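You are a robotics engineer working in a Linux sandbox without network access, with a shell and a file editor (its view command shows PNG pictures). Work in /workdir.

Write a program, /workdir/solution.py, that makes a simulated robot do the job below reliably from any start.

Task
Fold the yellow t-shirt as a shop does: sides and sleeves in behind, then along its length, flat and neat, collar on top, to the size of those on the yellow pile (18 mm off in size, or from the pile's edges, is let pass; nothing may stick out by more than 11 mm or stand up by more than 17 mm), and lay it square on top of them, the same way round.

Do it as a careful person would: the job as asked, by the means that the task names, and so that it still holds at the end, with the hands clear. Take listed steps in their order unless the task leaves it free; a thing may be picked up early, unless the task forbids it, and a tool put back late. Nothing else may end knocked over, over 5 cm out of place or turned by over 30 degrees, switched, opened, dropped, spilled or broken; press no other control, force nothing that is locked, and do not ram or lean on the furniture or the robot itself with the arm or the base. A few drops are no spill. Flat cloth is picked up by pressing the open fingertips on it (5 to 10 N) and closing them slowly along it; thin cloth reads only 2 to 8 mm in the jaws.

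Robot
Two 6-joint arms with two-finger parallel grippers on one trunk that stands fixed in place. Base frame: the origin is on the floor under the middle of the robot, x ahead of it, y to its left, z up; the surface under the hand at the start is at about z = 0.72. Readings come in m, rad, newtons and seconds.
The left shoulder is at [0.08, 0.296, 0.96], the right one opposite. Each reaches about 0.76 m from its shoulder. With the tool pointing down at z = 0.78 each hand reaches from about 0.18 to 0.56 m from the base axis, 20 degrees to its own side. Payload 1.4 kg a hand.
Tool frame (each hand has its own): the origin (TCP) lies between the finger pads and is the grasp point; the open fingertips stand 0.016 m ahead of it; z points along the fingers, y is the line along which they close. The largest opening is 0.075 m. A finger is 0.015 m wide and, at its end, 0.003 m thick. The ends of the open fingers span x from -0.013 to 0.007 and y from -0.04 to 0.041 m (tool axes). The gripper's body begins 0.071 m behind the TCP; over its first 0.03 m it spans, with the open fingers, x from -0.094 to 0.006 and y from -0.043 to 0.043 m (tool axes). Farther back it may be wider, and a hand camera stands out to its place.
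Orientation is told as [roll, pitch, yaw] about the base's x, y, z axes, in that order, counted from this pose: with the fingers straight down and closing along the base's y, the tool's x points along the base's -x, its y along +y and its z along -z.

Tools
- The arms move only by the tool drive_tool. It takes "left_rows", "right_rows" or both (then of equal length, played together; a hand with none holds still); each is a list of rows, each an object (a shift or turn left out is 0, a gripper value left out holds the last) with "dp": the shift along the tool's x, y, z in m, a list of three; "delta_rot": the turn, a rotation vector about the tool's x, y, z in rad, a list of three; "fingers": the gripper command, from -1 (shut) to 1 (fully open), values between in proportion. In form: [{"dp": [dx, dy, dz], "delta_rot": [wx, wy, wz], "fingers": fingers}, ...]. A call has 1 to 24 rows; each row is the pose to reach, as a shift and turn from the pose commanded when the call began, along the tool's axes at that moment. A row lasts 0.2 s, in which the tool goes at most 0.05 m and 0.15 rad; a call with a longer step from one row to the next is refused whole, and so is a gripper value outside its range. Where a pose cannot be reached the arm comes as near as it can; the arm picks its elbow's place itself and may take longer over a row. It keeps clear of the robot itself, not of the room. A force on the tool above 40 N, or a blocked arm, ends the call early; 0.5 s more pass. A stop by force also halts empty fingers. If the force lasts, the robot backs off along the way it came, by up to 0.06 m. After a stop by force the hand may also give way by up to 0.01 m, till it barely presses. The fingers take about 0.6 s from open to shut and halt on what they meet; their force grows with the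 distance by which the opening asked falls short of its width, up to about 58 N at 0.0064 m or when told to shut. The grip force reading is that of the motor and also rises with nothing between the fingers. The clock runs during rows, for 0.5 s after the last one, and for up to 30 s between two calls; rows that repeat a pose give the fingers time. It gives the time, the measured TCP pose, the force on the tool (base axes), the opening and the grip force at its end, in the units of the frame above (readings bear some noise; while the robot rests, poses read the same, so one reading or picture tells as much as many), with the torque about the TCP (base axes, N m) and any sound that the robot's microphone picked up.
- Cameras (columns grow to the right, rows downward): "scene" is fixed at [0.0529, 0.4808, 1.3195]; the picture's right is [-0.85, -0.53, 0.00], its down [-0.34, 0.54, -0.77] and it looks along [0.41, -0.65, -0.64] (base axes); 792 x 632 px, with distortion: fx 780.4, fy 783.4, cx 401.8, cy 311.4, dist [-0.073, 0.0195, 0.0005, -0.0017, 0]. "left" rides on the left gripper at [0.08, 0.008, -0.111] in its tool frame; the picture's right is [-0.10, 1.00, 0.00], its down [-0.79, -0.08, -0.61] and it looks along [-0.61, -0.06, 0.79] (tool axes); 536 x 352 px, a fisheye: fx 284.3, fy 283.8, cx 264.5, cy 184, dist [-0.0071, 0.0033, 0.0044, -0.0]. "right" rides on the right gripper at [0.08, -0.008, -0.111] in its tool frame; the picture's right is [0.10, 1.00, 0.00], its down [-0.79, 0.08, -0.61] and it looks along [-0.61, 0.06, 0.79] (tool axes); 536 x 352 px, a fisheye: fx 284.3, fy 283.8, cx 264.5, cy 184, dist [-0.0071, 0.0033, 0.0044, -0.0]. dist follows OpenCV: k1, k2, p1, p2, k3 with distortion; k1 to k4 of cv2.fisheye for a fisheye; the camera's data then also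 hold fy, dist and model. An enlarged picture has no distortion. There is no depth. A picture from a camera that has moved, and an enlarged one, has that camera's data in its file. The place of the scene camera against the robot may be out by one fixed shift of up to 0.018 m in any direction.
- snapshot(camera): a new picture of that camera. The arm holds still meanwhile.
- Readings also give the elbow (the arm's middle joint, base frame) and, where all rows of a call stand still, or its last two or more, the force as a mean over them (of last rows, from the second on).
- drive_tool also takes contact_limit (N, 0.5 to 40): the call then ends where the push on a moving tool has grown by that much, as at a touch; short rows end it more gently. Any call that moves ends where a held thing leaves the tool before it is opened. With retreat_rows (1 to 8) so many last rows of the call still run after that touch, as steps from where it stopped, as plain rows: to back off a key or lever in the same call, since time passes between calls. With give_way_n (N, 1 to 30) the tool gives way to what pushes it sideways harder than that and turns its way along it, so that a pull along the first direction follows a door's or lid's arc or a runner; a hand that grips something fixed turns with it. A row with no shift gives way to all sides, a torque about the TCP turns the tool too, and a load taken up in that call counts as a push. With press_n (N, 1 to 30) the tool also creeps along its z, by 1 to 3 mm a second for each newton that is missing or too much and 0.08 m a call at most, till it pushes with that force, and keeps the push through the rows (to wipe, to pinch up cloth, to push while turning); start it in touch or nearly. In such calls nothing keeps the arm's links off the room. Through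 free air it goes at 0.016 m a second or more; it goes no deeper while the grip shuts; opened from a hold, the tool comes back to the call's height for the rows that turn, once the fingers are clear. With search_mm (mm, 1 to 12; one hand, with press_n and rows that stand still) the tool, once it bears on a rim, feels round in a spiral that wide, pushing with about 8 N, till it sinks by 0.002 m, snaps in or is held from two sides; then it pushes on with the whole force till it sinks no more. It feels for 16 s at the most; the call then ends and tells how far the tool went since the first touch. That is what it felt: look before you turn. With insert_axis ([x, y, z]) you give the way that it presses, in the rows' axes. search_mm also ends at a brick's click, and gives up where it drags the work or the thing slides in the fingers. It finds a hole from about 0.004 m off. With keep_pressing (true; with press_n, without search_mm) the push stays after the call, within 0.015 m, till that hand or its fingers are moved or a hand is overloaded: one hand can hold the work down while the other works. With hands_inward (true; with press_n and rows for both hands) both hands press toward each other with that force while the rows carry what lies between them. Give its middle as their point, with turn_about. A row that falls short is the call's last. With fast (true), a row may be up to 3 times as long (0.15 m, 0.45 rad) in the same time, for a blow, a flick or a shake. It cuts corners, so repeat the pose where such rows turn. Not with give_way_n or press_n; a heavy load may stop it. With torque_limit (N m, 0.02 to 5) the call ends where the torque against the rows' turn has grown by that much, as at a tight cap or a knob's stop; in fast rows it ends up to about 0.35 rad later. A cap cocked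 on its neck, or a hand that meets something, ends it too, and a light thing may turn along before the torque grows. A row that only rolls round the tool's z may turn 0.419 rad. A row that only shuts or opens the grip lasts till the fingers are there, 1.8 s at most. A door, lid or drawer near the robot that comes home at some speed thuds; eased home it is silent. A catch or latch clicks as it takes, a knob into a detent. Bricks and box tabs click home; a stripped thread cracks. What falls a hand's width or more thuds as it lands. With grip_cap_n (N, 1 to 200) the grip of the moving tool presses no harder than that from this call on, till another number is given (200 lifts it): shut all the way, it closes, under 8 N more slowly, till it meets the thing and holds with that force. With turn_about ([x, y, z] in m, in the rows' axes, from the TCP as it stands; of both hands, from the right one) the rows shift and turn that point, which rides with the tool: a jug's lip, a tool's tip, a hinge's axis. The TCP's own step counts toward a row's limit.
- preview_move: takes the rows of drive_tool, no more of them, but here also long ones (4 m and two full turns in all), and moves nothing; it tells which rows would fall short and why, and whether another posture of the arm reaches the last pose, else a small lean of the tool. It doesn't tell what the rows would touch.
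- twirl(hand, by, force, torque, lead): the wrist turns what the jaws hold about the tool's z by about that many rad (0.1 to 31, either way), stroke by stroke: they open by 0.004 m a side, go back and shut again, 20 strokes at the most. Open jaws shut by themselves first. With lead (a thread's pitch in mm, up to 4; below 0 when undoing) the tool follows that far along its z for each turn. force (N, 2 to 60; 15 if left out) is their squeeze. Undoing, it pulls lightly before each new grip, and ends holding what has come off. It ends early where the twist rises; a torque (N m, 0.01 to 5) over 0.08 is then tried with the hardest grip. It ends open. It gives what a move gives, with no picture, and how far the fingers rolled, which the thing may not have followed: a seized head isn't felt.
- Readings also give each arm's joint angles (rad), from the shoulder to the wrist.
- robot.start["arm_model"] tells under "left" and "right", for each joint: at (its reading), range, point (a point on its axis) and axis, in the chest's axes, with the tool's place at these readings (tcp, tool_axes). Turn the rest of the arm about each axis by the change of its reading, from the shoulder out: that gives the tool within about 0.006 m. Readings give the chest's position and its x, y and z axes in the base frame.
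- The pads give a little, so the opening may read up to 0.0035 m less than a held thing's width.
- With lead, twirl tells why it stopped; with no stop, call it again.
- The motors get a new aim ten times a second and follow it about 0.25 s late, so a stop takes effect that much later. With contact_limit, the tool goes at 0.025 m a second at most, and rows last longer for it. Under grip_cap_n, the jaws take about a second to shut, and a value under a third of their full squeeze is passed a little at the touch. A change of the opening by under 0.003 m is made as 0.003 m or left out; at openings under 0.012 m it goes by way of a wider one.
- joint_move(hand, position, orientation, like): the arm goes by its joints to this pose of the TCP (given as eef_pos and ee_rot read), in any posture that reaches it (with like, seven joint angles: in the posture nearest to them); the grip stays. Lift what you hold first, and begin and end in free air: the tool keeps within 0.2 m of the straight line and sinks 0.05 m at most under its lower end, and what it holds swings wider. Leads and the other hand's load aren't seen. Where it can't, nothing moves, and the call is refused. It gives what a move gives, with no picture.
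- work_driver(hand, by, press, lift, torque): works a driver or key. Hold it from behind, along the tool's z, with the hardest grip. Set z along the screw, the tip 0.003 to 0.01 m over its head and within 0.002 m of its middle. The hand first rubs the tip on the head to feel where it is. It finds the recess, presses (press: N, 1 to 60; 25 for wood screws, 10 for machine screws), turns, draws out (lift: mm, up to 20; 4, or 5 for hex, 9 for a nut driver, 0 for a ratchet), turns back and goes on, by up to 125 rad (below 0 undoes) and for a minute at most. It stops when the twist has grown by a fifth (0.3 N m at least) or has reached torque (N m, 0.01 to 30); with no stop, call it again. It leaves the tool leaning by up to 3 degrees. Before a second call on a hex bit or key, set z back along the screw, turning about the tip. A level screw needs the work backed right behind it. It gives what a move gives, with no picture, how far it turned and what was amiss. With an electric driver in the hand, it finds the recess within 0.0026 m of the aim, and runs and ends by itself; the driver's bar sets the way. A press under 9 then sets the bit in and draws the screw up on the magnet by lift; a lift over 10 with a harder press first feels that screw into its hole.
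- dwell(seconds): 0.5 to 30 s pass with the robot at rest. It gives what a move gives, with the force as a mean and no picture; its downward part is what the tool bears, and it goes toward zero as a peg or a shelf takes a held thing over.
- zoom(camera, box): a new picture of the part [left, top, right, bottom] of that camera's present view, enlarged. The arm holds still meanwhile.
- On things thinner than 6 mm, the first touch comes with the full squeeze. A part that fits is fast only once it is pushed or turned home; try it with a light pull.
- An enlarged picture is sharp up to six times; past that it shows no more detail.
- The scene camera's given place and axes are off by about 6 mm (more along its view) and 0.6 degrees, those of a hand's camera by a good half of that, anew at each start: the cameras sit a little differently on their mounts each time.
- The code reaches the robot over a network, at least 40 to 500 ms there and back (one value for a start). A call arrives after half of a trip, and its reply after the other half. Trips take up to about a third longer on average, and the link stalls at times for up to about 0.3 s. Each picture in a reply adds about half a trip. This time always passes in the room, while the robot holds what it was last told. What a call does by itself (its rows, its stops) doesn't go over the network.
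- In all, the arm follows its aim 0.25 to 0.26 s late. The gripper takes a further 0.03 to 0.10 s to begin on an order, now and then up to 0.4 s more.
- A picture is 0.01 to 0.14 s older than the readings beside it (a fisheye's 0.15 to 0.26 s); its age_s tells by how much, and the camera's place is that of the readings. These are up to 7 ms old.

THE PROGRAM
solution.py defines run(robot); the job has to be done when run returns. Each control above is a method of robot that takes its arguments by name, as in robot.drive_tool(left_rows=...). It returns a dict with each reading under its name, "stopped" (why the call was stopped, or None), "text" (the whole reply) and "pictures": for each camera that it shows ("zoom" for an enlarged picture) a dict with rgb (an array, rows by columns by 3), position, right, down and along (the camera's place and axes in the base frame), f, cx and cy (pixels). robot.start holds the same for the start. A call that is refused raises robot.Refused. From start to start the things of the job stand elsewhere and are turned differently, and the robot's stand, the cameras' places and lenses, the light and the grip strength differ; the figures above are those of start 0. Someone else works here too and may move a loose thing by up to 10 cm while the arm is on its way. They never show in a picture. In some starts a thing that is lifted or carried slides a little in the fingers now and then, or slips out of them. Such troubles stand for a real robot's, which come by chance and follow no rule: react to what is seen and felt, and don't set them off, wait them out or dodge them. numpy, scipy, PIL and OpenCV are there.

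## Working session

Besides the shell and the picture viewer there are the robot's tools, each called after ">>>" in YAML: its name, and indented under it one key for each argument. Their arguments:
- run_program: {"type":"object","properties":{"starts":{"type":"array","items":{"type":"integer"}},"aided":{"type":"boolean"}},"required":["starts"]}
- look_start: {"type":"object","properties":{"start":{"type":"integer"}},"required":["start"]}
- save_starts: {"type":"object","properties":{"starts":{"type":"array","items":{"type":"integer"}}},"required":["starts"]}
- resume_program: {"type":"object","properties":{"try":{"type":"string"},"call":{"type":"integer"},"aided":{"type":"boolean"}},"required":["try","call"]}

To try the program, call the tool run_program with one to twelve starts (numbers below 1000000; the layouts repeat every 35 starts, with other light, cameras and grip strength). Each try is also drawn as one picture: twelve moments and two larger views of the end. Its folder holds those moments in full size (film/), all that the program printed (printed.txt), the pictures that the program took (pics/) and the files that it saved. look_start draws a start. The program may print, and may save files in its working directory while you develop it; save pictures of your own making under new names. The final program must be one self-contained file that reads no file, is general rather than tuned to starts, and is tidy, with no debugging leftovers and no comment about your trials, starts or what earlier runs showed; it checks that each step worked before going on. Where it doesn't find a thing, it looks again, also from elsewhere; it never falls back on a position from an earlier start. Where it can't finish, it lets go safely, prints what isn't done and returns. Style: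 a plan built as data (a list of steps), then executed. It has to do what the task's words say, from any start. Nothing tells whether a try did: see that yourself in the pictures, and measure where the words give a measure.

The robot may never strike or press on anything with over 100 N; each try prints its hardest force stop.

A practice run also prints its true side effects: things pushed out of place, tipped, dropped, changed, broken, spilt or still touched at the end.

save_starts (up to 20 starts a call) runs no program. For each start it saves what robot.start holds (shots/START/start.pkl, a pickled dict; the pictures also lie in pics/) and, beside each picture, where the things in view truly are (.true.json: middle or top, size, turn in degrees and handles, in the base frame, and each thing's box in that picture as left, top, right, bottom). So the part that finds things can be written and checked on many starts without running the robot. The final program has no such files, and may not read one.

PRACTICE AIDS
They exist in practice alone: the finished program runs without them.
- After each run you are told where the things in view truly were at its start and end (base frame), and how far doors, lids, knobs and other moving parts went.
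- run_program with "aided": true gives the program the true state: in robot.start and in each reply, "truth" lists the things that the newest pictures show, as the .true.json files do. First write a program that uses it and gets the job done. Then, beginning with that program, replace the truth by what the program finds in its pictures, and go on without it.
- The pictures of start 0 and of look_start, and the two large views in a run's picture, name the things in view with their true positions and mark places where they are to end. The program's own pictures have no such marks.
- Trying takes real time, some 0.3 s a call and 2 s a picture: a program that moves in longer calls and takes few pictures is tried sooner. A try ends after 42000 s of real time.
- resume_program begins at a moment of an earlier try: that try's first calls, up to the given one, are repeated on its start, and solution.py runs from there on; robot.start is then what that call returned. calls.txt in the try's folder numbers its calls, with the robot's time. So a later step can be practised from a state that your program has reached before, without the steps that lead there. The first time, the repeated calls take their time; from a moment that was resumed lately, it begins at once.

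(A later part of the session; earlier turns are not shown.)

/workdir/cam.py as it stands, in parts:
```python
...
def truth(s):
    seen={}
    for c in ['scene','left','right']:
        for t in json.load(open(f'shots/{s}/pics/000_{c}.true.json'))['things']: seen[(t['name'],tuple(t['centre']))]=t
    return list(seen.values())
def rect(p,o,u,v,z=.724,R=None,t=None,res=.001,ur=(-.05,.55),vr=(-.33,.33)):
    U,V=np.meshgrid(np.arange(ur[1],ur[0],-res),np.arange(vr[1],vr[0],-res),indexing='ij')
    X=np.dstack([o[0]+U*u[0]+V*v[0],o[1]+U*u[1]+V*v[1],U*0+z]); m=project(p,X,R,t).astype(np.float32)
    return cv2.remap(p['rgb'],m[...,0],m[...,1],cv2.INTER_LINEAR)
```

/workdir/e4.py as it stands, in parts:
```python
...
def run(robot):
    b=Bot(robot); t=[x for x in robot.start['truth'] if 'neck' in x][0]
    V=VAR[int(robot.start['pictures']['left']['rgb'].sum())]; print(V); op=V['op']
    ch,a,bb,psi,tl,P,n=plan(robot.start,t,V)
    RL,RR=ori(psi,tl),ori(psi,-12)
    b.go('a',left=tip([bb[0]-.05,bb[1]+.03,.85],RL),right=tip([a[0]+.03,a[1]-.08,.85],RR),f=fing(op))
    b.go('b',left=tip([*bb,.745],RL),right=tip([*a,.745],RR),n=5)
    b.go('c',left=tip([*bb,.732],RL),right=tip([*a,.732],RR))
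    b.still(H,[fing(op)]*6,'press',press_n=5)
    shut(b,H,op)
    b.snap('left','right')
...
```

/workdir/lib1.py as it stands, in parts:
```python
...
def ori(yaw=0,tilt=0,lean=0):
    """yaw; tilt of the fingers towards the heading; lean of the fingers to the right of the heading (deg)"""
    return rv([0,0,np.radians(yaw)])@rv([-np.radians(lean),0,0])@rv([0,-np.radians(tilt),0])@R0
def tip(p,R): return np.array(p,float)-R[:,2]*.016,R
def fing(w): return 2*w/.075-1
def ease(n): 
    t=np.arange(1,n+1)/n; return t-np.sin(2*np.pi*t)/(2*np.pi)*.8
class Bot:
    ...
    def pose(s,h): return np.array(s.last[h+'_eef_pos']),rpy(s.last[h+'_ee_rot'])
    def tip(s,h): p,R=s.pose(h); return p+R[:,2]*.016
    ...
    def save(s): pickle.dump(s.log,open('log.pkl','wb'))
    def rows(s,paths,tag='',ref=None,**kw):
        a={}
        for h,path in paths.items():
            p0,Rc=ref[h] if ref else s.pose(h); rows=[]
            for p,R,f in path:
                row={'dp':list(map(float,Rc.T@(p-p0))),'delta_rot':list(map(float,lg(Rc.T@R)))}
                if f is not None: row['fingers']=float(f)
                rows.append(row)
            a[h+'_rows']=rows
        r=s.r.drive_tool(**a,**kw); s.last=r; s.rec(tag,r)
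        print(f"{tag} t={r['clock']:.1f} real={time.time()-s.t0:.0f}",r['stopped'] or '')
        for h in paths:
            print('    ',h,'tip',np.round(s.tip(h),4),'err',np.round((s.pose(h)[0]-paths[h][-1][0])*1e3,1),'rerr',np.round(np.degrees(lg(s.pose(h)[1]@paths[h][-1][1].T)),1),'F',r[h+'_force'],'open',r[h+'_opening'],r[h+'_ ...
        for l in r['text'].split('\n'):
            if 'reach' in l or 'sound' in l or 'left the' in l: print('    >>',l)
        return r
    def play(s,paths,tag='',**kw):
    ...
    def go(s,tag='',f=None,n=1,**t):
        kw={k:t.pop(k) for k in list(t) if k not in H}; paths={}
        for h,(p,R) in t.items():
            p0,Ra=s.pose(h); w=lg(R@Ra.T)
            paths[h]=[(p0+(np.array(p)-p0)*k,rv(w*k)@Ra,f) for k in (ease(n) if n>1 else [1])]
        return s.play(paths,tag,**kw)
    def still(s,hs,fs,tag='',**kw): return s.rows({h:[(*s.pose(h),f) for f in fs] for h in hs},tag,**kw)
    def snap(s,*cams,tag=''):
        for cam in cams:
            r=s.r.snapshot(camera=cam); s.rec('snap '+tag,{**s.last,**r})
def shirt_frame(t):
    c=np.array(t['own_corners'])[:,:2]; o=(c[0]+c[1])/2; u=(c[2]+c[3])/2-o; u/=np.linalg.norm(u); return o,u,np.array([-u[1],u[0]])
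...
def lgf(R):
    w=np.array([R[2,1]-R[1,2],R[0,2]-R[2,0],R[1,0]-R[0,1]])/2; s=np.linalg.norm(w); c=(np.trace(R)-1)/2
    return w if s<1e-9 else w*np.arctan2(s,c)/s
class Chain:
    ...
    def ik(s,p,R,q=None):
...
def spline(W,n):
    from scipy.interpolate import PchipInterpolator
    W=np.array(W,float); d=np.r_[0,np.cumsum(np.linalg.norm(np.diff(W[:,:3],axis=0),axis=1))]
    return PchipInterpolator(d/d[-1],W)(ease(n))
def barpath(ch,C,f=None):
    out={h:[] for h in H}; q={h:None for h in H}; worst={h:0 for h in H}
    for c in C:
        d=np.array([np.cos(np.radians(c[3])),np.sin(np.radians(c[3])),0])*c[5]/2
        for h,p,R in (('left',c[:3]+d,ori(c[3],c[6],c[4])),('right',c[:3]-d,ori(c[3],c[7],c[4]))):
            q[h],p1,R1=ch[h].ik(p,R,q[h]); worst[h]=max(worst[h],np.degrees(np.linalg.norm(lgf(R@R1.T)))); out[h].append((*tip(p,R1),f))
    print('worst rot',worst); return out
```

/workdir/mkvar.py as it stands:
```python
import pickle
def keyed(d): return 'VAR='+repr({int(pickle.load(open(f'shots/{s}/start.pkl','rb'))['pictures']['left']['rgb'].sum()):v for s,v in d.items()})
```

View /workdir/v/m.jpg

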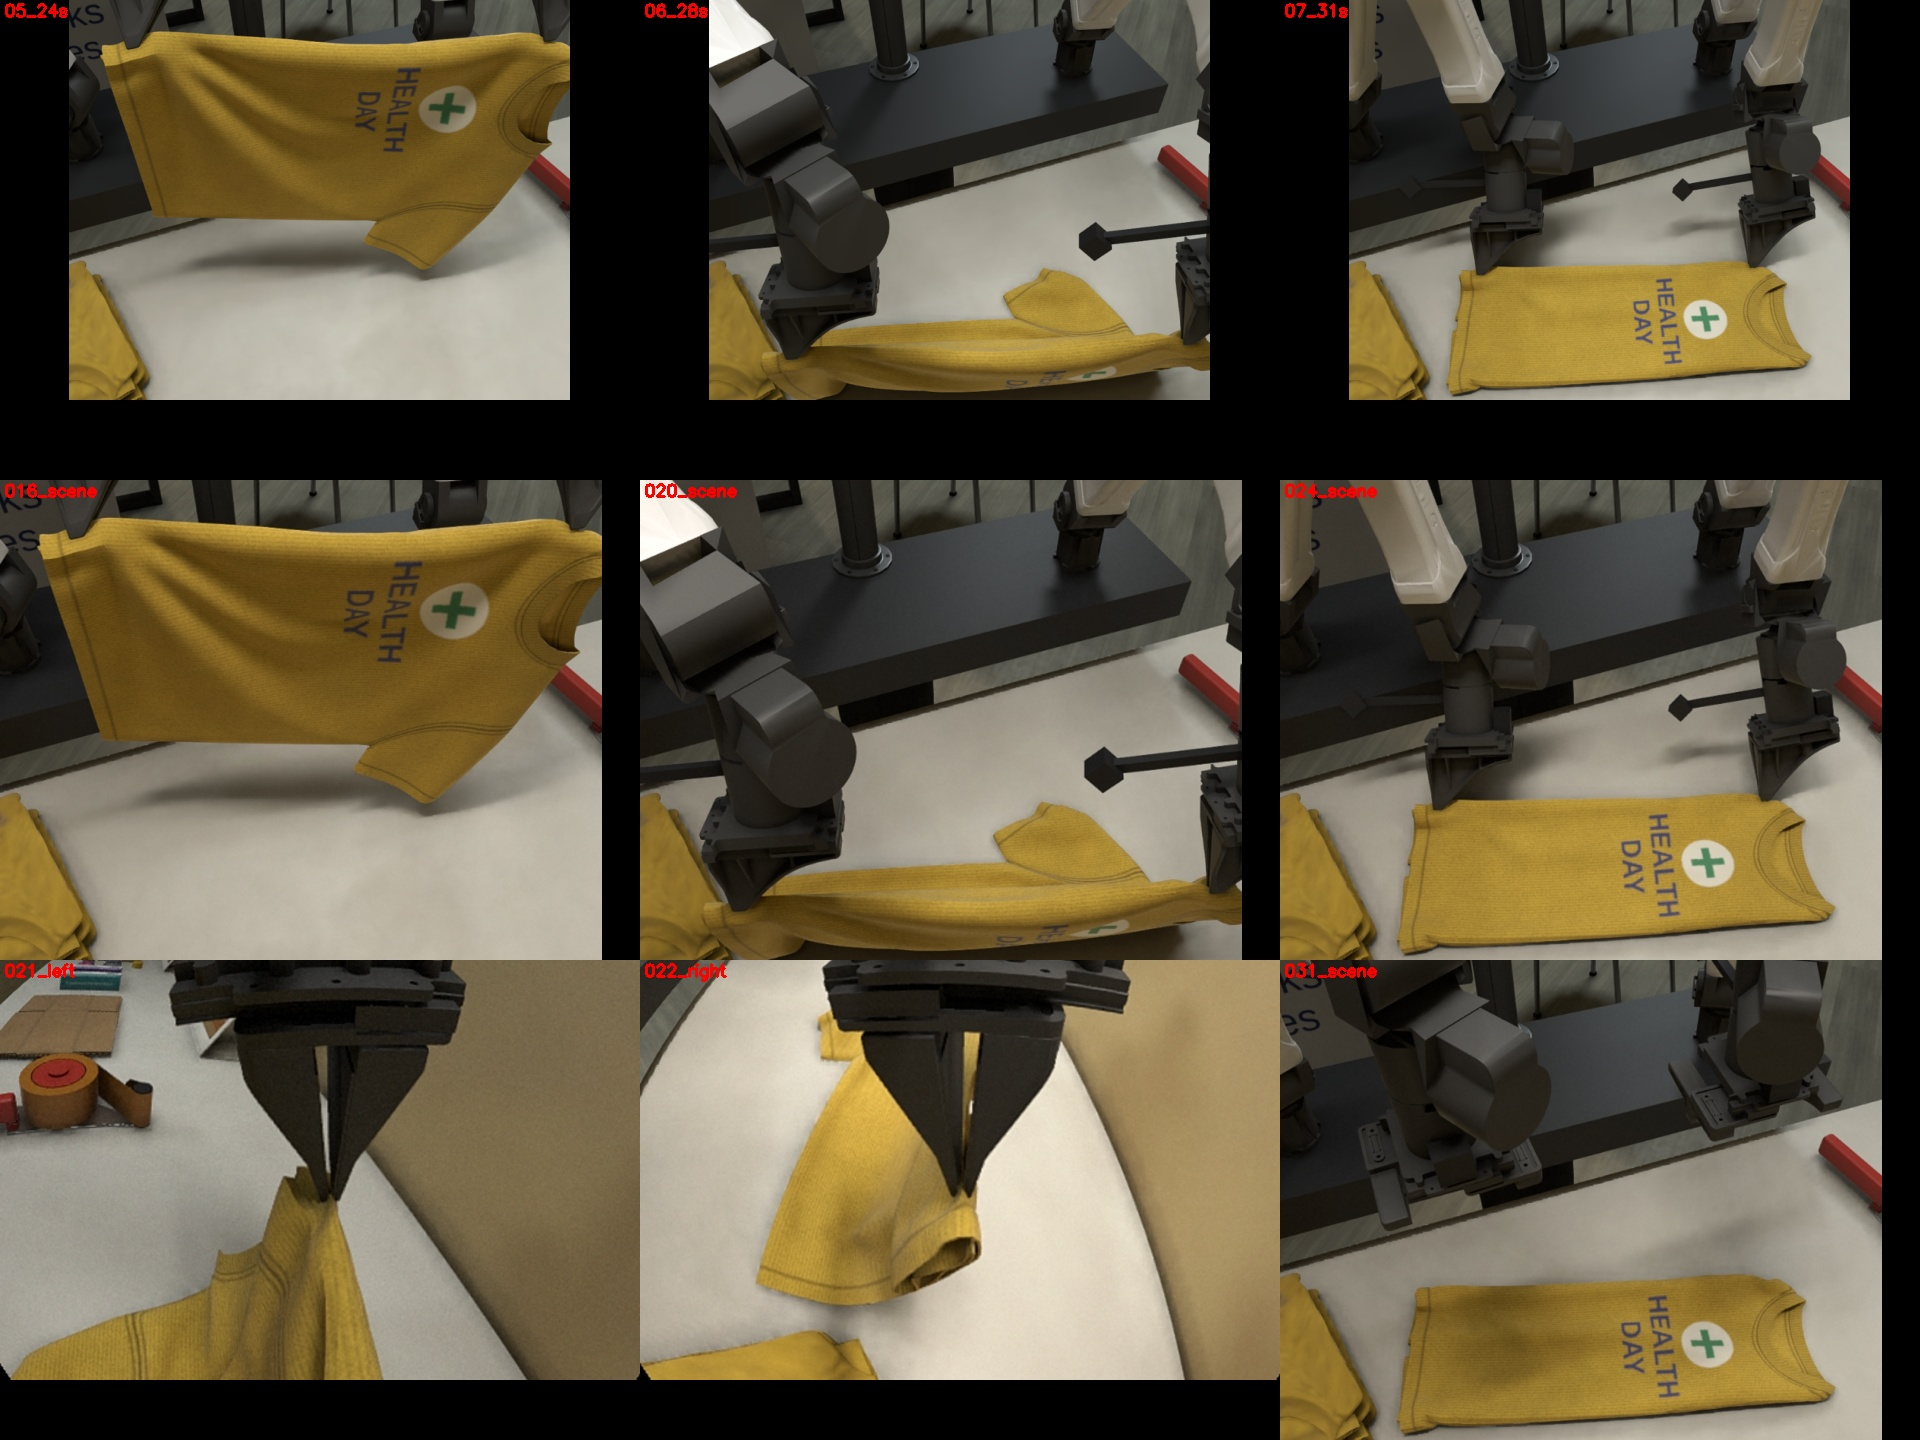

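```bash
cd /workdir; python3 - <<'E'
import pickle,numpy as np,cv2
from cam import *
L=pickle.load(open('runs/006_start5/log.pkl','rb'))
for d in L[-3:]:
    print([t for t in d['truth'] if 'neck' in t])
print([t for t in L[-1]['truth'] if 'neck' not in t])
print(L[0].keys())
print(L[6]['text']); print(L[8]['text'])
# table extent from the scene pictures
ims=[]
for s in (5,2,12,19):
    st=pickle.load(open(f'shots/{s}/start.pkl','rb')); p=st['pictures']['scene']
    im=rect(p,(0,0),(1,0),(0,1),.72,res=.002,ur=(0,1.),vr=(-.75,.75))
    for x in np.arange(0,1,.1): cv2.line(im,(0,int((1-x)/.002)),(20,int((1-x)/.002)),(255,0,0),1); cv2.putText(im,f'{x:.1f}',(22,int((1-x)/.002)),0,.4,(255,0,0))
    ims.append(im)
cv2.imwrite('v/m.jpg',np.vstack([np.hstack(ims[:2]),np.hstack(ims[2:])])[...,::-1])
E
```

```text
[{'name': 'yellow t-shirt', 'centre': [0.406, 0.016, 0.728], 'corners': [[0.421, -0.251, 0.733], [0.541, 0.225, 0.724], [0.395, 0.237, 0.729], [0.253, -0.202, 0.736]], 'top_z': 0.747, 'own_corners': [[0.319, -0.228, 0.722], [0.344, -0.237, 0.722], [0.378, 0.129, 0.721], [0.514, 0.114, 0.726]], 'lies_open': 0.46, 'neck': [0.482, 0.224, 0.722]}]
[{'name': 'yellow t-shirt', 'centre': [0.406, 0.016, 0.728], 'corners': [[0.421, -0.251, 0.733], [0.541, 0.225, 0.724], [0.395, 0.237, 0.729], [0.253, -0.202, 0.736]], 'top_z': 0.747, 'own_corners': [[0.319, -0.228, 0.722], [0.344, -0.237, 0.722], [0.378, 0.129, 0.721], [0.514, 0.114, 0.726]], 'lies_open': 0.46, 'neck': [0.482, 0.224, 0.722]}]
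[{'name': 'yellow t-shirt', 'centre': [0.406, 0.016, 0.728], 'corners': [[0.421, -0.251, 0.733], [0.541, 0.225, 0.724], [0.395, 0.237, 0.729], [0.253, -0.202, 0.736]], 'top_z': 0.747, 'own_corners': [[0.319, -0.228, 0.722], [0.344, -0.237, 0.722], [0.378, 0.129, 0.721], [0.514, 0.114, 0.726]], 'lies_open': 0.46, 'neck': [0.482, 0.224, 0.722]}]
[{'name': 'folded yellow t-shirt', 'centre': [0.328, -0.399, 0.772], 'size': [0.215, 0.244, 0.021], 'yaw': -76.0, 'tilt': 0, 'foot_top_z': [0.761, 0.782]}, {'name': 'folded yellow t-shirt', 'centre': [0.34, -0.393, 0.751], 'size': [0.215, 0.244, 0.021], 'yaw': -75.0, 'tilt': 0, 'foot_top_z': [0.739, 0.763]}, {'name': 'folded yellow t-shirt', 'centre': [0.333, -0.389, 0.73], 'size': [0.215, 0.244, 0.021], 'yaw': -78.0, 'tilt': 0, 'foot_top_z': [0.718, 0.742]}, {'name': 'red tape gun', 'centre': [0.364, 0.464, 0.749], 'size': [0.307, 0.125, 0.058], 'yaw': 10.0, 'tilt': 0, 'foot_top_z': [0.72, 0.778], 'handles': [[0.275, 0.431, 0.749]]}]
dict_keys(['stopped', 'text', 'clock', 'left_eef_pos', 'left_ee_rot', 'left_force', 'left_torque', 'left_opening', 'left_grip_force', 'left_joint angles', 'left_elbow', 'right_eef_pos', 'right_ee_rot', 'right_force', 'right_torque', 'right_opening', 'right_grip_force', 'right_joint angles', 'right_elbow', 'chest position', 'chest axes', 'truth', 'pictures', 'arm_model', 'tag'])
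clock: 5.0
left_eef_pos: [0.6017, 0.098, 0.7499]
left_ee_rot: [0.0, -0.417, -0.016]
left_force: [-9.2, 4.2, 2.2]
left_torque: [-0.01, -0.01, -0.04]
left_opening: 0.075
left_grip_force: 0.0
left_joint angles: [0.374, 1.309, 0.0, 0.66, 0.778, 1.714, 0.33]
left_elbow: [0.316, 0.1999, 1.0278]
right_eef_pos: [0.2072, 0.1029, 0.7559]
right_ee_rot: [-0.007, 0.0, -0.019]
right_force: [-0.5, -1.0, 0.0]
right_torque: [-0.04, 0.01, -0.02]
right_opening: 0.075
right_grip_force: 0.1
right_joint angles: [1.127, 0.909, 0.0, 1.426, 0.813, 1.573, 1.147]
right_elbow: [0.158, -0.0941, 1.1219]
right hand out of reach, approached as far as the arm can: row 1 (row 1: the arm would meet the robot's body; short by 0.008 m and 0.0 rad)
left joints allow a turn about the tool's z of: [0.524, -1.745]
right joints allow a turn about the tool's z of: [0.524, -0.524]
chest position: [0.0001, -0.0001, 0.96]
chest axes: [[1.0, 0.0, 0.0], [0.0, 1.0, 0.0], [0.0, 0.0, 1.0]]
clock: 17.1
left_eef_pos: [0.6098, 0.0952, 0.7415]
left_ee_rot: [-0.004, -0.431, -0.017]
left_force: [-4.6, 0.8, 6.1]
left_mean force: [-8.7, 2.85, 6.24]
left_torque: [0.02, 0.07, 0.04]
left_opening: 0.0027
left_grip_force: 18.7
left_joint angles: [0.372, 1.379, 0.0, 0.557, 0.798, 1.712, 0.325]
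left_elbow: [0.32, 0.198, 1.0101]
right_eef_pos: [0.1936, 0.0967, 0.7381]
right_ee_rot: [-0.026, 0.072, -0.029]
right_force: [0.0, -1.8, 6.7]
right_mean force: [2.87, 0.98, 7.51]
right_torque: [-0.27, 0.29, -0.01]
right_opening: 0.0027
right_grip_force: 56.9
right_joint angles: [1.127, 0.953, 0.0, 1.438, 0.803, 1.515, 1.155]
right_elbow: [0.1609, -0.0879, 1.113]
left joints allow a turn about the tool's z of: [0.698, -1.745]
right joints allow a turn about the tool's z of: [0.873, -1.571]
the left forearm leant on something, up to 17 N
chest position: [-0.0, -0.0001, 0.96]
chest axes: [[1.0, 0.0, 0.0001], [0.0, 1.0, 0.0], [-0.0001, 0.0, 1.0]]
```

View /workdir/v/m.jpg

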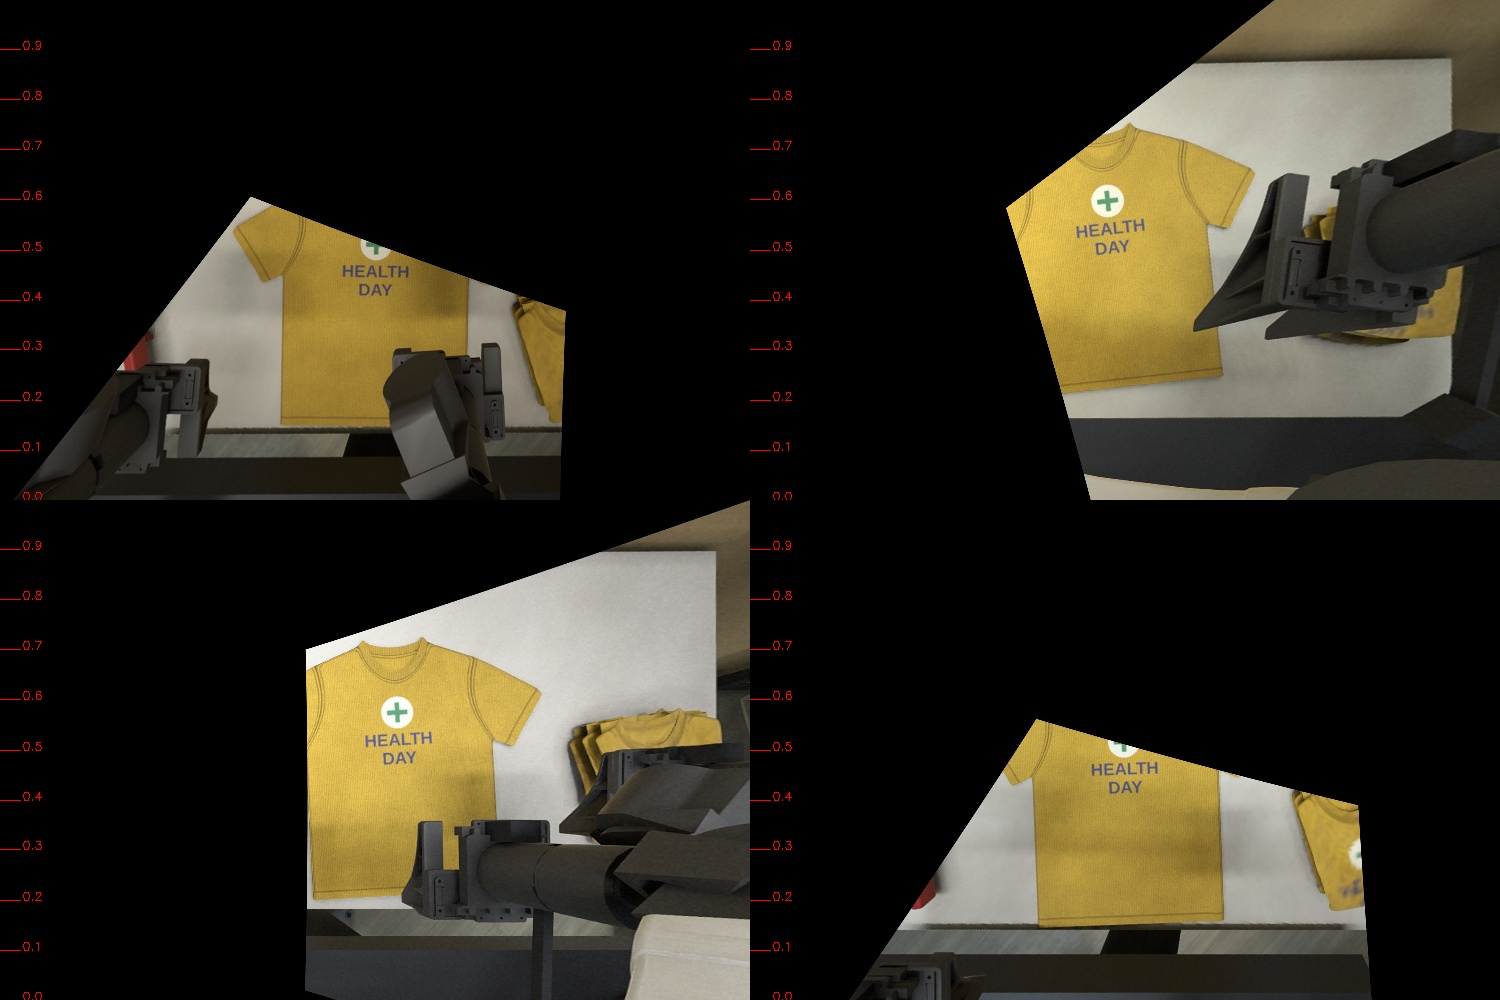

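```bash
cd /workdir; sed -i "s/if 'reach' in l or 'sound' in l or 'left the' in l:/if 'reach' in l or 'sound' in l or 'left the' in l or 'leant' in l:/" lib1.py
cat > e5.py <<'E'
def unit(a): return np.array([np.cos(np.radians(a)),np.sin(np.radians(a))])
def armpath(ch,h,C,f=None):
    out=[];q=None;worst=0
    for c in C:
        R=ori(*c[3:6]); q,p1,R1=ch[h].ik(c[:3],R,q); worst=max(worst,np.degrees(np.linalg.norm(lgf(R@R1.T)))); out.append((*tip(c[:3],R1),f))
    if worst>3: print('worst',h,round(worst))
    return {h:out}
def tilt_for(ch,h,p,yaw,z=.76):
    for tl in range(0,45,3):
        R=ori(yaw,tl); q,p1,R1=ch[h].ik(np.r_[p,z],R)
        if np.linalg.norm(lgf(R@R1.T))<.01: break
    return tl
def shut(b,hs,op,n,press=5):
    b.still(hs,list(np.linspace(fing(op),-1,n+1)[1:])+[-1],'close',press_n=press)
    return all(b.last[h+'_opening']>.0012 for h in hs)
def shirt(b):
    for d in b.log[::-1]:
        if 'pictures' in d and d['pictures']:
            for t in d.get('truth',[]):
                if 'neck' in t: return t
def pile(b):
    return max((x for d in b.log for x in d.get('truth',[]) if x['name'].startswith('folded')),key=lambda x:x['centre'][2])
def plan_rot(ch,t):
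    o,u,v=shirt_frame(t); psi=np.degrees(np.arctan2(u[1],u[0])); C=o+u*.255; Ct=np.array([max(C[0]+.025,.48),C[1]]); P={}
    for h,(pu,pv) in (('left',(.095,.17)),('right',(-.15,-.12))):
        W=[]
        for k in np.r_[0,ease(12)]:
            a=psi+(50-psi)*k; W.append([*(C+(Ct-C)*k+(unit(a)*pu+unit(a+90)*pv)*(1+.01*k)),.724,a,0,0])
        W=np.array(W); t0=tilt_for(ch,h,W[0,:2],psi); t1=tilt_for(ch,h,W[-1,:2],50); W[:,4]=t0+(t1-t0)*np.r_[0,ease(12)]; P[h]=W
    return P,C[1]
def plan_zig(ch,t,V,cy):
    c=np.array(t['own_corners'])[:,:2]; nk=np.array(t['neck'][:2]); w=c[0]-c[1]; w/=np.linalg.norm(w); u=np.array([w[1],-w[0]])
    a=c[0]+u*.045-w*(.1825-.112); w2=c[3]-c[2]; w2/=np.linalg.norm(w2); u2=np.array([w2[1],-w2[0]]); bb=nk+u2*(.44-.483)+w2*.112
    d=bb-a; print('span',np.linalg.norm(d).round(4),'hem',np.linalg.norm(c[0]-c[1]).round(4),'sleeves',np.linalg.norm(c[3]-c[2]).round(4))
    psi=np.degrees(np.arctan2(d[1],d[0])); m=(a+bb)/2; sp=.395; tl=tilt_for(ch,'left',bb,psi)
    hd=V['hd']; n=unit(hd-90); c0=np.array([.365,cy]); e=V['e']
    def W(s,h,lean): return [*(c0+n*s),.722+h,hd,lean,sp,8,0]
    lift=spline([[*m,.727,psi,0,sp,tl,0],[m[0]+.015,m[1]-.01,.82,psi+3,8,sp,tl,0],[(m[0]+c0[0])/2+.02,(m[1]+cy)/2,1.0,(psi+hd)/2,26,sp,tl/2+8,4],W(0,.425,42)],16)
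    lay1=spline([W(0,.425,42),W(.02,.385,40),W(.19,.215,28)],10)
    lay2=spline([W(.19,.215,28),W(e+.125,.125,25),W(e+.022,.035,25),W(e,.014,25)],11)
    return a,bb,psi,tl,[barpath(ch,c) for c in (lift,lay1,lay2)],n
def main(b):
    robot=b.r; V=VAR[int(robot.start['pictures']['left']['rgb'].sum())]; print(V); op=V['op']
    ch={h:Chain(robot.start['arm_model'][h]) for h in H}
    b.go('look',left=([.28,.2,.99],ori(-10)),right=([.28,-.3,.99],ori(-10))); b.snap('left','right')
    b.go('look',left=([.28,.2,.99],ori(-35)),right=([.28,-.15,.99],ori(25))); b.snap('left','right','scene')
    P,cy=plan_rot(ch,shirt(b))
    for z,n in ((.80,1),(.733,4)): b.go('down',f=fing(V['ro']),n=n,**{h:tip([*P[h][0,:2],z],ori(*P[h][0,3:])) for h in H})
    b.still(H,[None]*5,'press',press_n=V['rF'])
    b.rows({h:[(p+b.pose(h)[0]-tip(P[h][0,:3],ori(*P[h][0,3:]))[0],R,f) for p,R,f in armpath(ch,h,P[h][1:])[h]] for h in H},'turn',press_n=V['rF'])
    b.go('up',**{h:(b.pose(h)[0]+[0,0,.06],b.pose(h)[1]) for h in H})
    b.go('look',left=([.33,cy+.2,.98],ori(0)),right=([.26,cy-.16,.98],ori(30)),f=fing(op)); b.snap('left','right','scene')
    print(shirt(b))
    a,bb,psi,tl,P,n=plan_zig(ch,shirt(b),V,cy+.01)
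    RL,RR=ori(psi,tl),ori(psi,0)
    b.go('a',left=tip([*bb,.82],RL),right=tip([*a,.82],RR)); b.snap('left','right')
    b.go('b',left=tip([*bb,.745],RL),right=tip([*a,.745],RR),n=3); b.snap('left','right')
    for att in range(2):
        b.go('c',left=tip([*bb,.730],RL),right=tip([*a,.730],RR),f=fing(op))
        b.still(H,[None]*5,'press',press_n=5); b.snap('left','right')
        ok=shut(b,H,op,V['n'] if att==0 else 5); b.snap('left','right')
        if ok: break
        op=.06; b.go('up',left=tip([*bb,.75],RL),right=tip([*a,.75],RR),f=fing(op))
    else: return
    b.play(P[0],'lift'); b.snap('scene','left','right')
    if min(b.last[h+'_opening'] for h in H)<.0012: return
    b.play(P[1],'lay1'); b.snap('left','right')
    b.play(P[2],'lay2'); b.snap('left','right')
    b.play({h:[(b.pose(h)[0]+np.r_[-n*k*.02,k*.06+.0005],b.pose(h)[1],fing(.03)) for k in (0,.02,.04,.4,1)] for h in H},'open')
    b.go('up',left=([.33,cy+.25,.98],ori(-10)),right=([.36,cy-.02,.95],ori(0)),f=1)
    b.snap('scene','left','right')
    t=shirt(b); pl=pile(b); print(t)
    pp=pl['yaw']+90; d=unit(pp); c=np.array(pl['centre'][:2]); end=-.115
    lean=float(np.clip((c[0]+d[0]*end-.245)/.0012,-15,V['lean']))
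    def W(s,h,lean): return [*(c+d*s),.782+h,pp-90,0,-lean]
    b.go('pile',left=([.3,.33,.98],ori(0)),right=tip([c[0]-.02,c[1],.93],ori(pp))); b.snap('right')
    w=W(-.06,.14,lean); b.go('pile',right=tip(w[:3],ori(*w[3:]))); b.snap('right')
    w=W(end,.05,lean); b.go('pile',right=tip(w[:3],ori(*w[3:]))); b.snap('right')
    u=np.array(t['neck'][:2])-t['centre'][:2]; u/=np.linalg.norm(u); hd=np.degrees(np.arctan2(u[1],u[0]))
    m=np.array(t['neck'][:2])-u*.238; R=ori(hd-90); op=V['op3']
    b.go('a',right=tip([*m,.86],R),f=fing(op)); b.snap('right'); b.go('b',right=tip([*m,.76],R),n=3); b.snap('right'); b.go('c',right=tip([*m,.733],R))
    b.still(['right'],[None]*5,'press',press_n=V['F'])
    if not shut(b,['right'],op,4,press=V['F']): return
    b.snap('right','left')
    b.play(armpath(ch,'right',spline([[*m,.73,hd-90,0,0],[*m,.87,hd-90,3,0],[*m,1.05,hd-90,22,0]],11)),'lift'); b.snap('right','left','scene')
    if b.last['right_opening']<.0012: return
    b.play(armpath(ch,'right',spline([[*m,1.05,hd-90,22,0],W(.125,.29,32)],14)),'carry'); b.snap('right','left','scene')
    b.play(armpath(ch,'right',spline([W(.125,.29,32),W(.118,.245,30),W(0,.125,18),W(-.09,.045,(18+lean)/2),W(end,.022,lean)],15)),'lay'); b.snap('right','scene')
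    b.play({'right':[(b.pose('right')[0]+np.r_[d*0,k*.08+.0005],b.pose('right')[1],fing(.03)) for k in (0,.02,.04,.4,1)]},'open')
    w=W(-.06,.16,lean); b.go('pile',right=tip(w[:3],ori(*w[3:])),f=1); b.snap('right')
    b.go('up',right=tip([c[0]-.02,c[1],.95],ori(pp))); b.snap('right','scene')
    b.go('up',right=([c[0]-.03,c[1]+.14,.9],ori(pp-60))); b.snap('right')
    print(shirt(b),pl)
def run(robot):
    b=Bot(robot)
    try: main(b)
    finally: b.save()
E
python3 - <<'E'
from mkvar import keyed
S=[0,1,3,4,7,8,13,16,19,26,30,34]; V={}
for i,s in enumerate(S):
    V[s]=dict(ro=[0,.04,.075][i%3],rF=[3,5][i//3%2],op=[.03,.045,.06][i//2%3],n=[2,4][i%2],e=[-.03,-.04,-.05][i//4],hd=80,op3=[.04,.06,.075][(i+i//3)%3],F=[5,8][i//6],lean=15)
    print(s,V[s])
open('solution.py','w').write(open('lib1.py').read()+keyed(V)+'\n'+open('e5.py').read())
E
cat > fake.py <<'E'
"""kinematic stand-in for the robot, to catch program errors"""
import pickle,numpy as np,sys,copy
from scipy.spatial.transform import Rotation as Rot
R0=np.diag([-1.,1,-1])
class Fake:
    class Refused(Exception): pass
    def __init__(s,start,truth=None):
        s.start=pickle.load(open(f'/workdir/shots/{start}/start.pkl','rb')); s.st={k:v for k,v in s.start.items() if k not in('pictures','arm_model')}
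        if truth: s.start['truth']=truth
        s.truth=truth
    def drive_tool(s,**a):
        n=None
        for h in('left','right'):
            rows=a.get(h+'_rows')
            if not rows: continue
            assert 1<=len(rows)<=24 and n in(None,len(rows)); n=len(rows)
            p=np.array(s.st[h+'_eef_pos']);R=Rot.from_euler('xyz',s.st[h+'_ee_rot']).as_matrix()@R0; lp=np.zeros(3);lw=np.zeros(3)
            for r in rows:
                dp=np.array(r.get('dp',[0,0,0]));w=np.array(r.get('delta_rot',[0,0,0]))
                if np.linalg.norm(dp-lp)>.05 or max(np.linalg.norm(w-lw),(Rot.from_rotvec(lw).inv()*Rot.from_rotvec(w)).magnitude())>.15: print('!!! step too long',h,np.linalg.norm(dp-lp),np.linalg.norm(w-lw))
                lp,lw=dp,w
                if 'fingers' in r: assert -1<=r['fingers']<=1; s.st[h+'_opening']=max((r['fingers']+1)/2*.075,.003)
            s.st[h+'_eef_pos']=list(p+R@dp); s.st[h+'_ee_rot']=list(Rot.from_matrix(R@Rot.from_rotvec(w).as_matrix()@R0).as_euler('xyz'))
        s.st['clock']+=.2*n+.5
        return {**s.st,'stopped':None,'text':''}
    def snapshot(s,camera): return {'pictures':{camera:s.start['pictures'][camera]},'truth':s.truth}
E
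mkdir -p tmp; cd tmp; python3 - <<'E'
import sys; sys.path.insert(0,'..')
import numpy as np,os,copy
os.chdir('..'); from cam import truth; T={s:truth(s) for s in (3,26,34)}; os.chdir('tmp')
from fake import Fake
import solution as S
for s in T:
    f=Fake(s,T[s]); od=f.drive_tool; t=[x for x in T[s] if 'neck' in x][0]
    cnt=[0]
    def dt(**a):
        if 'press_n' in a: cnt[0]+=1
        if cnt[0] in(2,4) and 'press_n' in a:
            o,u,v=S.shirt_frame(t); C=o+u*.255; Ct=np.array([max(C[0]+.025,.48),C[1]]) if cnt[0]==2 else np.array([.43,C[1]]); an=50 if cnt[0]==2 else 80
            P=lambda pu,pv:[*(Ct+S.unit(an)*(pu-.255)+S.unit(an+90)*pv),.722]
            t.update(own_corners=[P(0,.1825),P(0,-.1825),P(.386,-.2745),P(.386,.2745)],neck=P(.483,0),centre=P(.26,0))
        return od(**a)
    f.drive_tool=dt
    import io,contextlib; o=io.StringIO()
    with contextlib.redirect_stdout(o): S.run(f)
    print(s,f.st['clock']); print('\n'.join(l for l in o.getvalue().split('\n') if 'worst' in l or '!!!' in l or 'span' in l))
E
```

```text
0 {'ro': 0, 'rF': 3, 'op': 0.03, 'n': 2, 'e': -0.03, 'hd': 80, 'op3': 0.04, 'F': 5, 'lean': 15}
1 {'ro': 0.04, 'rF': 3, 'op': 0.03, 'n': 4, 'e': -0.03, 'hd': 80, 'op3': 0.06, 'F': 5, 'lean': 15}
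3 {'ro': 0.075, 'rF': 3, 'op': 0.045, 'n': 2, 'e': -0.03, 'hd': 80, 'op3': 0.075, 'F': 5, 'lean': 15}
4 {'ro': 0, 'rF': 5, 'op': 0.045, 'n': 4, 'e': -0.03, 'hd': 80, 'op3': 0.06, 'F': 5, 'lean': 15}
7 {'ro': 0.04, 'rF': 5, 'op': 0.06, 'n': 2, 'e': -0.04, 'hd': 80, 'op3': 0.075, 'F': 5, 'lean': 15}
8 {'ro': 0.075, 'rF': 5, 'op': 0.06, 'n': 4, 'e': -0.04, 'hd': 80, 'op3': 0.04, 'F': 5, 'lean': 15}
13 {'ro': 0, 'rF': 3, 'op': 0.03, 'n': 2, 'e': -0.04, 'hd': 80, 'op3': 0.075, 'F': 8, 'lean': 15}
16 {'ro': 0.04, 'rF': 3, 'op': 0.03, 'n': 4, 'e': -0.04, 'hd': 80, 'op3': 0.04, 'F': 8, 'lean': 15}
19 {'ro': 0.075, 'rF': 3, 'op': 0.045, 'n': 2, 'e': -0.05, 'hd': 80, 'op3': 0.06, 'F': 8, 'lean': 15}
26 {'ro': 0, 'rF': 5, 'op': 0.045, 'n': 4, 'e': -0.05, 'hd': 80, 'op3': 0.04, 'F': 8, 'lean': 15}
30 {'ro': 0.04, 'rF': 5, 'op': 0.06, 'n': 2, 'e': -0.05, 'hd': 80, 'op3': 0.06, 'F': 8, 'lean': 15}
34 {'ro': 0.075, 'rF': 5, 'op': 0.06, 'n': 4, 'e': -0.05, 'hd': 80, 'op3': 0.075, 'F': 8, 'lean': 15}
3 67.1
!!! step too long left 0.024364342547425175 0.1645212529313663
!!! step too long left 0.02437630682428403 0.16455195272156098
span 0.395 hem 0.365 sleeves 0.549
worst rot {'left': np.float64(0.030876973114187096), 'right': np.float64(0.008298299850458477)}
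worst rot {'left': np.float64(0.012886893374411918), 'right': np.float64(0.010205240354561976)}
worst rot {'left': np.float64(0.00807320667105895), 'right': np.float64(0.008319160133279387)}
worst right 18
worst right 14
26 67.7
span 0.395 hem 0.365 sleeves 0.549
worst rot {'left': np.float64(0.015132583899837833), 'right': np.float64(8.051887480837605)}
worst rot {'left': np.float64(0.008545892787532282), 'right': np.float64(7.061247088585168)}
worst rot {'left': np.float64(0.010309462969073088), 'right': np.float64(0.012666934591776948)}
worst right 27
worst right 26
34 68.8
span 0.395 hem 0.365 sleeves 0.549
worst rot {'left': np.float64(0.011832433739872967), 'right': np.float64(4.171108937143939)}
worst rot {'left': np.float64(0.00844449382981641), 'right': np.float64(3.075207042227263)}
worst rot {'left': np.float64(0.009768162823803828), 'right': np.float64(0.012106133193262609)}
worst right 19
worst right 35
```

```bash
cd /workdir; python3 - <<'E'
from lib1 import *
import pickle
st=pickle.load(open('shots/0/start.pkl','rb')); ch=Chain(st['arm_model']['right']); print(ch.rng.round(2))
def unit(a): return np.array([np.cos(np.radians(a)),np.sin(np.radians(a))])
for c,pp in (((.475,-.548),2),((.483,-.343),4),((.316,-.333),-6),((.396,-.445),-16),((.357,-.349),-14),((.355,-.312),16),((.343,-.514),14),((.405,-.291),-6)):
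    print(c,pp)
    for s,h in ((.125,.29),(.118,.245),(.06,.185),(0,.125),(-.06,.07),(-.115,.022)):
        ok=[]
        for lean in range(-20,75,5):
            p=np.r_[np.array(c)+unit(pp)*s,.782+h]; R=ori(pp-90,0,-lean); q,p1,R1=ch.ik(p,R,[0,.9,1.3,.5,1.5,-1.2]); e=np.degrees(np.linalg.norm(lgf(R@R1.T)))
            ok.append((lean,e,np.linalg.norm(p-p1),q))
        g=[o[0] for o in ok if o[1]<1 and o[2]<.002]; b=min(ok,key=lambda o:o[1])
        print('   ',s,h,(g[0],g[-1]) if g else None,'best',b[0],round(b[1],1),b[3].round(2))
E
```

```text
[[-2.52  2.96]
 [-1.48  2.  ]
 [ 0.45  2.99]
 [-1.48  1.48]
 [ 0.09  3.05]
 [-2.    2.  ]]
(0.475, -0.548) 2
    0.125 0.29 (50, 70) best 70 0.0 [-0.67  0.53  1.36  0.12  0.92  1.29]
    0.118 0.245 (45, 70) best 65 0.0 [-0.67  0.56  1.42  0.15  0.94  1.22]
    0.06 0.185 (25, 70) best 65 0.0 [-0.76  0.47  1.79 -0.1   0.87  1.16]
    0 0.125 (10, 70) best 40 0.0 [-0.78  0.5   1.64  0.48  1.08  0.89]
    -0.06 0.07 (-10, 70) best 25 0.0 [-0.82  0.53  1.68  0.63  1.25  0.77]
    -0.115 0.022 (-20, 70) best 30 0.0 [-0.96  0.5   1.99  0.34  1.14  0.65]
(0.483, -0.343) 4
    0.125 0.29 (35, 70) best 70 0.0 [-0.23  0.21  1.83 -0.11  1.29  1.46]
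    0.118 0.245 (30, 70) best 35 0.0 [-0.19  0.56  1.04  0.95  1.42  1.35]
    0.06 0.185 (10, 70) best 45 0.0 [-0.25  0.21  1.88  0.3   1.35  1.34]
    0 0.125 (-5, 70) best 60 0.0 [-0.35  0.12  2.51 -0.5   1.21  1.35]
    -0.06 0.07 (-20, 70) best 5 0.0 [-0.26  0.4   1.8   0.86  1.54  1.25]
    -0.115 0.022 (-20, 60) best -5 0.0 [-0.28  0.45  1.94  0.83  1.6   1.22]
(0.316, -0.333) -6
    0.125 0.29 (15, 70) best 65 0.0 [-0.33 -0.45  2.33  0.14  1.37  1.47]
    0.118 0.245 (10, 70) best 60 0.0 [-0.33 -0.42  2.41  0.11  1.38  1.46]
    0.06 0.185 (-5, 70) best 25 0.0 [-0.31 -0.21  2.1   0.83  1.48  1.39]
    0 0.125 (-20, 55) best -5 0.0 [-0.29  0.08  1.98  1.17  1.59  1.39]
    -0.06 0.07 (-20, 40) best 15 0.0 [-0.42 -0.43  2.65  0.67  1.49  1.26]
    -0.115 0.022 (-20, 70) best -20 0.0 [-0.34  0.14  2.45  0.9   1.65  1.35]
(0.396, -0.445) -16
    0.125 0.29 (25, 70) best 45 0.0 [-0.53  0.19  1.49  0.7   1.4   1.39]
    0.118 0.245 (20, 70) best 55 0.0 [-0.55  0.06  1.94  0.19  1.35  1.42]
    0.06 0.185 (5, 70) best 45 0.0 [-0.58 -0.02  2.13  0.27  1.36  1.36]
    0 0.125 (-10, 70) best 45 0.0 [-0.65 -0.13  2.49  0.03  1.31  1.3 ]
    -0.06 0.07 (-20, 55) best 20 0.0 [-0.64 -0.01  2.36  0.46  1.45  1.23]
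    -0.115 0.022 (-20, 40) best -20 0.0 [-0.56  0.49  1.95  1.04  1.67  1.3 ]
(0.357, -0.349) -14
    0.125 0.29 (20, 70) best 50 0.0 [-0.31 -0.16  1.91  0.52  1.52  1.53]
    0.118 0.245 (10, 70) best 55 0.0 [-0.32 -0.23  2.21  0.2   1.51  1.53]
    0.06 0.185 (0, 70) best 20 0.0 [-0.31  0.01  1.87  0.92  1.55  1.51]
    0 0.125 (-20, 60) best 15 0.0 [-0.32 -0.11  2.19  0.8   1.55  1.5 ]
    -0.06 0.07 (-20, 40) best 5 0.0 [-0.33 -0.1   2.38  0.77  1.56  1.48]
    -0.115 0.022 (-20, 25) best 10 0.0 [-0.37 -0.29  2.77  0.49  1.55  1.45]
(0.355, -0.312) 16
    0.125 0.29 (20, 70) best 30 0.0 [-0.13  0.18  1.33  1.15  1.37  1.21]
    0.118 0.245 (15, 70) best 55 0.0 [-0.22 -0.16  2.14  0.26  1.17  1.27]
    0.06 0.185 (0, 70) best 60 0.0 [-0.36 -0.3   2.57 -0.07  1.02  1.21]
    0 0.125 (-20, 70) best 10 0.0 [-0.22  0.03  2.04  0.92  1.49  1.07]
    -0.06 0.07 (-20, 60) best -5 0.0 [-0.25  0.13  2.15  0.94  1.61  1.05]
    -0.115 0.022 (-20, 70) best -10 0.0 [-0.33  0.15  2.37  0.76  1.67  0.97]
(0.343, -0.514) 14
    0.125 0.29 (30, 70) best 55 0.0 [-0.77  0.23  1.5   0.76  0.8   0.82]
    0.118 0.245 (20, 70) best 45 0.0 [-0.74  0.29  1.49  0.86  0.94  0.75]
    0.06 0.185 (5, 70) best 10 0.0 [-0.66  0.51  1.19  1.34  1.43  0.67]
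    0 0.125 (-15, 70) best 10 0.0 [-0.79  0.38  1.61  1.06  1.42  0.55]
    -0.06 0.07 (-20, 70) best -5 0.0 [-0.82  0.45  1.73  1.01  1.65  0.51]
    -0.115 0.022 (-20, 70) best 10 0.0 [-1.09  0.39  2.04  0.67  1.4   0.24]
(0.405, -0.291) -6
    0.125 0.29 (25, 70) best 55 0.0 [-0.1  -0.06  1.89  0.35  1.57  1.57]
    0.118 0.245 (15, 70) best 50 0.0 [-0.1  -0.02  1.96  0.33  1.57  1.57]
    0.06 0.185 (0, 70) best 45 0.0 [-0.1  -0.15  2.26  0.25  1.57  1.57]
    0 0.125 (-15, 65) best 35 0.0 [-0.1  -0.21  2.44  0.31  1.57  1.57]
    -0.06 0.07 (-20, 45) best -5 0.0 [-0.1   0.22  2.04  0.97  1.57  1.57]
    -0.115 0.022 (-20, 30) best -5 0.0 [-0.1   0.14  2.37  0.72  1.57  1.58]
```

```bash
cd /workdir; python3 - <<'E'
s=open('e5.py').read()
s=s.replace("ease(12)","ease(15)")
s=s.replace("[*m,1.05,hd-90,22,0],W(.125,.29,32)],14)","[*m,1.05,hd-90,22,0],W(.125,.29,L)],15)")
s=s.replace("W(.125,.29,32),W(.118,.245,30),W(0,.125,18),W(-.09,.045,(18+lean)/2)","W(.125,.29,L),W(.118,.245,L-4),W(0,.125,(L+lean)/2),W(-.09,.045,L*.15+lean*.85)")
s=s.replace("    def W(s,h,lean): return [*(c+d*s)","    L=float(np.clip(30+120*(np.linalg.norm(c+d*.125-[.06,-.3])-.38),30,58))\n    def W(s,h,lean): return [*(c+d*s)")
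open('e5.py','w').write(s)
E
cat > mk5.py <<'E'
from mkvar import keyed
S=[0,1,3,4,7,8,13,16,19,26,30,34]; V={}
for i,s in enumerate(S):
    V[s]=dict(ro=[0,.04,.075][i%3],rF=[3,5][i//3%2],op=[.03,.045,.06][i//2%3],n=[2,4][i%2],e=[-.03,-.04,-.05][i//4],hd=80,op3=[.04,.06,.075][(i+i//3)%3],F=[5,8][i//6],lean=15)
open('solution.py','w').write(open('lib1.py').read()+keyed(V)+'\n'+open('e5.py').read())
E
python3 mk5.py
cat > tfake.py <<'E'
import sys,numpy as np,os,io,contextlib
from cam import truth; T={s:truth(s) for s in map(int,sys.argv[1:])}
from fake import Fake
import solution as S
os.chdir('tmp')
for s in T:
    f=Fake(s,T[s]); od=f.drive_tool; t=[x for x in T[s] if 'neck' in x][0]
    cnt=[0]
    def dt(**a):
        if 'press_n' in a: cnt[0]+=1
        if cnt[0] in(2,4) and 'press_n' in a:
            o,u,v=S.shirt_frame(t); C=o+u*.255; Ct=np.array([max(C[0]+.025,.48),C[1]]) if cnt[0]==2 else np.array([.43,C[1]]); an=50 if cnt[0]==2 else 80
            P=lambda pu,pv:[*(Ct+S.unit(an)*(pu-.255)+S.unit(an+90)*pv),.722]
            t.update(own_corners=[P(0,.1825),P(0,-.1825),P(.386,-.2745),P(.386,.2745)],neck=P(.483,0),centre=P(.26,0))
        return od(**a)
    f.drive_tool=dt; o=io.StringIO()
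    with contextlib.redirect_stdout(o): S.run(f)
    print(s,f.st['clock']); print('\n'.join(l for l in o.getvalue().split('\n') if 'worst' in l or '!!!' in l))
E
python3 tfake.py 3 26 34 13 7
```

```text
3 67.5
worst rot {'left': np.float64(0.030876973114187096), 'right': np.float64(0.008298299850458477)}
worst rot {'left': np.float64(0.012886893374411918), 'right': np.float64(0.010205240354561976)}
worst rot {'left': np.float64(0.00807320667105895), 'right': np.float64(0.008319160133279387)}
26 68.3
worst rot {'left': np.float64(0.015132583899837833), 'right': np.float64(8.051887480837605)}
worst rot {'left': np.float64(0.008545892787532282), 'right': np.float64(7.061247088585168)}
worst rot {'left': np.float64(0.010309462969073088), 'right': np.float64(0.012666934591776948)}
worst right 27
worst right 26
34 70.2
worst rot {'left': np.float64(0.011832433739872967), 'right': np.float64(4.171108937143939)}
worst rot {'left': np.float64(0.00844449382981641), 'right': np.float64(3.075207042227263)}
worst rot {'left': np.float64(0.009768162823803828), 'right': np.float64(0.012106133193262609)}
worst right 19
worst right 41
13 66.49999999999999
worst rot {'left': np.float64(0.013840775420070712), 'right': np.float64(0.00848154593521624)}
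worst rot {'left': np.float64(0.012480911601219006), 'right': np.float64(0.010294299252122618)}
worst rot {'left': np.float64(0.007935003623589692), 'right': np.float64(0.0066535395914928686)}
7 68.5
worst rot {'left': np.float64(0.02604354475811575), 'right': np.float64(5.647698575506438)}
worst rot {'left': np.float64(0.008407921495321215), 'right': np.float64(4.593808343377746)}
worst rot {'left': np.float64(0.009569488648740054), 'right': np.float64(0.009437278287169676)}
worst right 22
worst right 29
```

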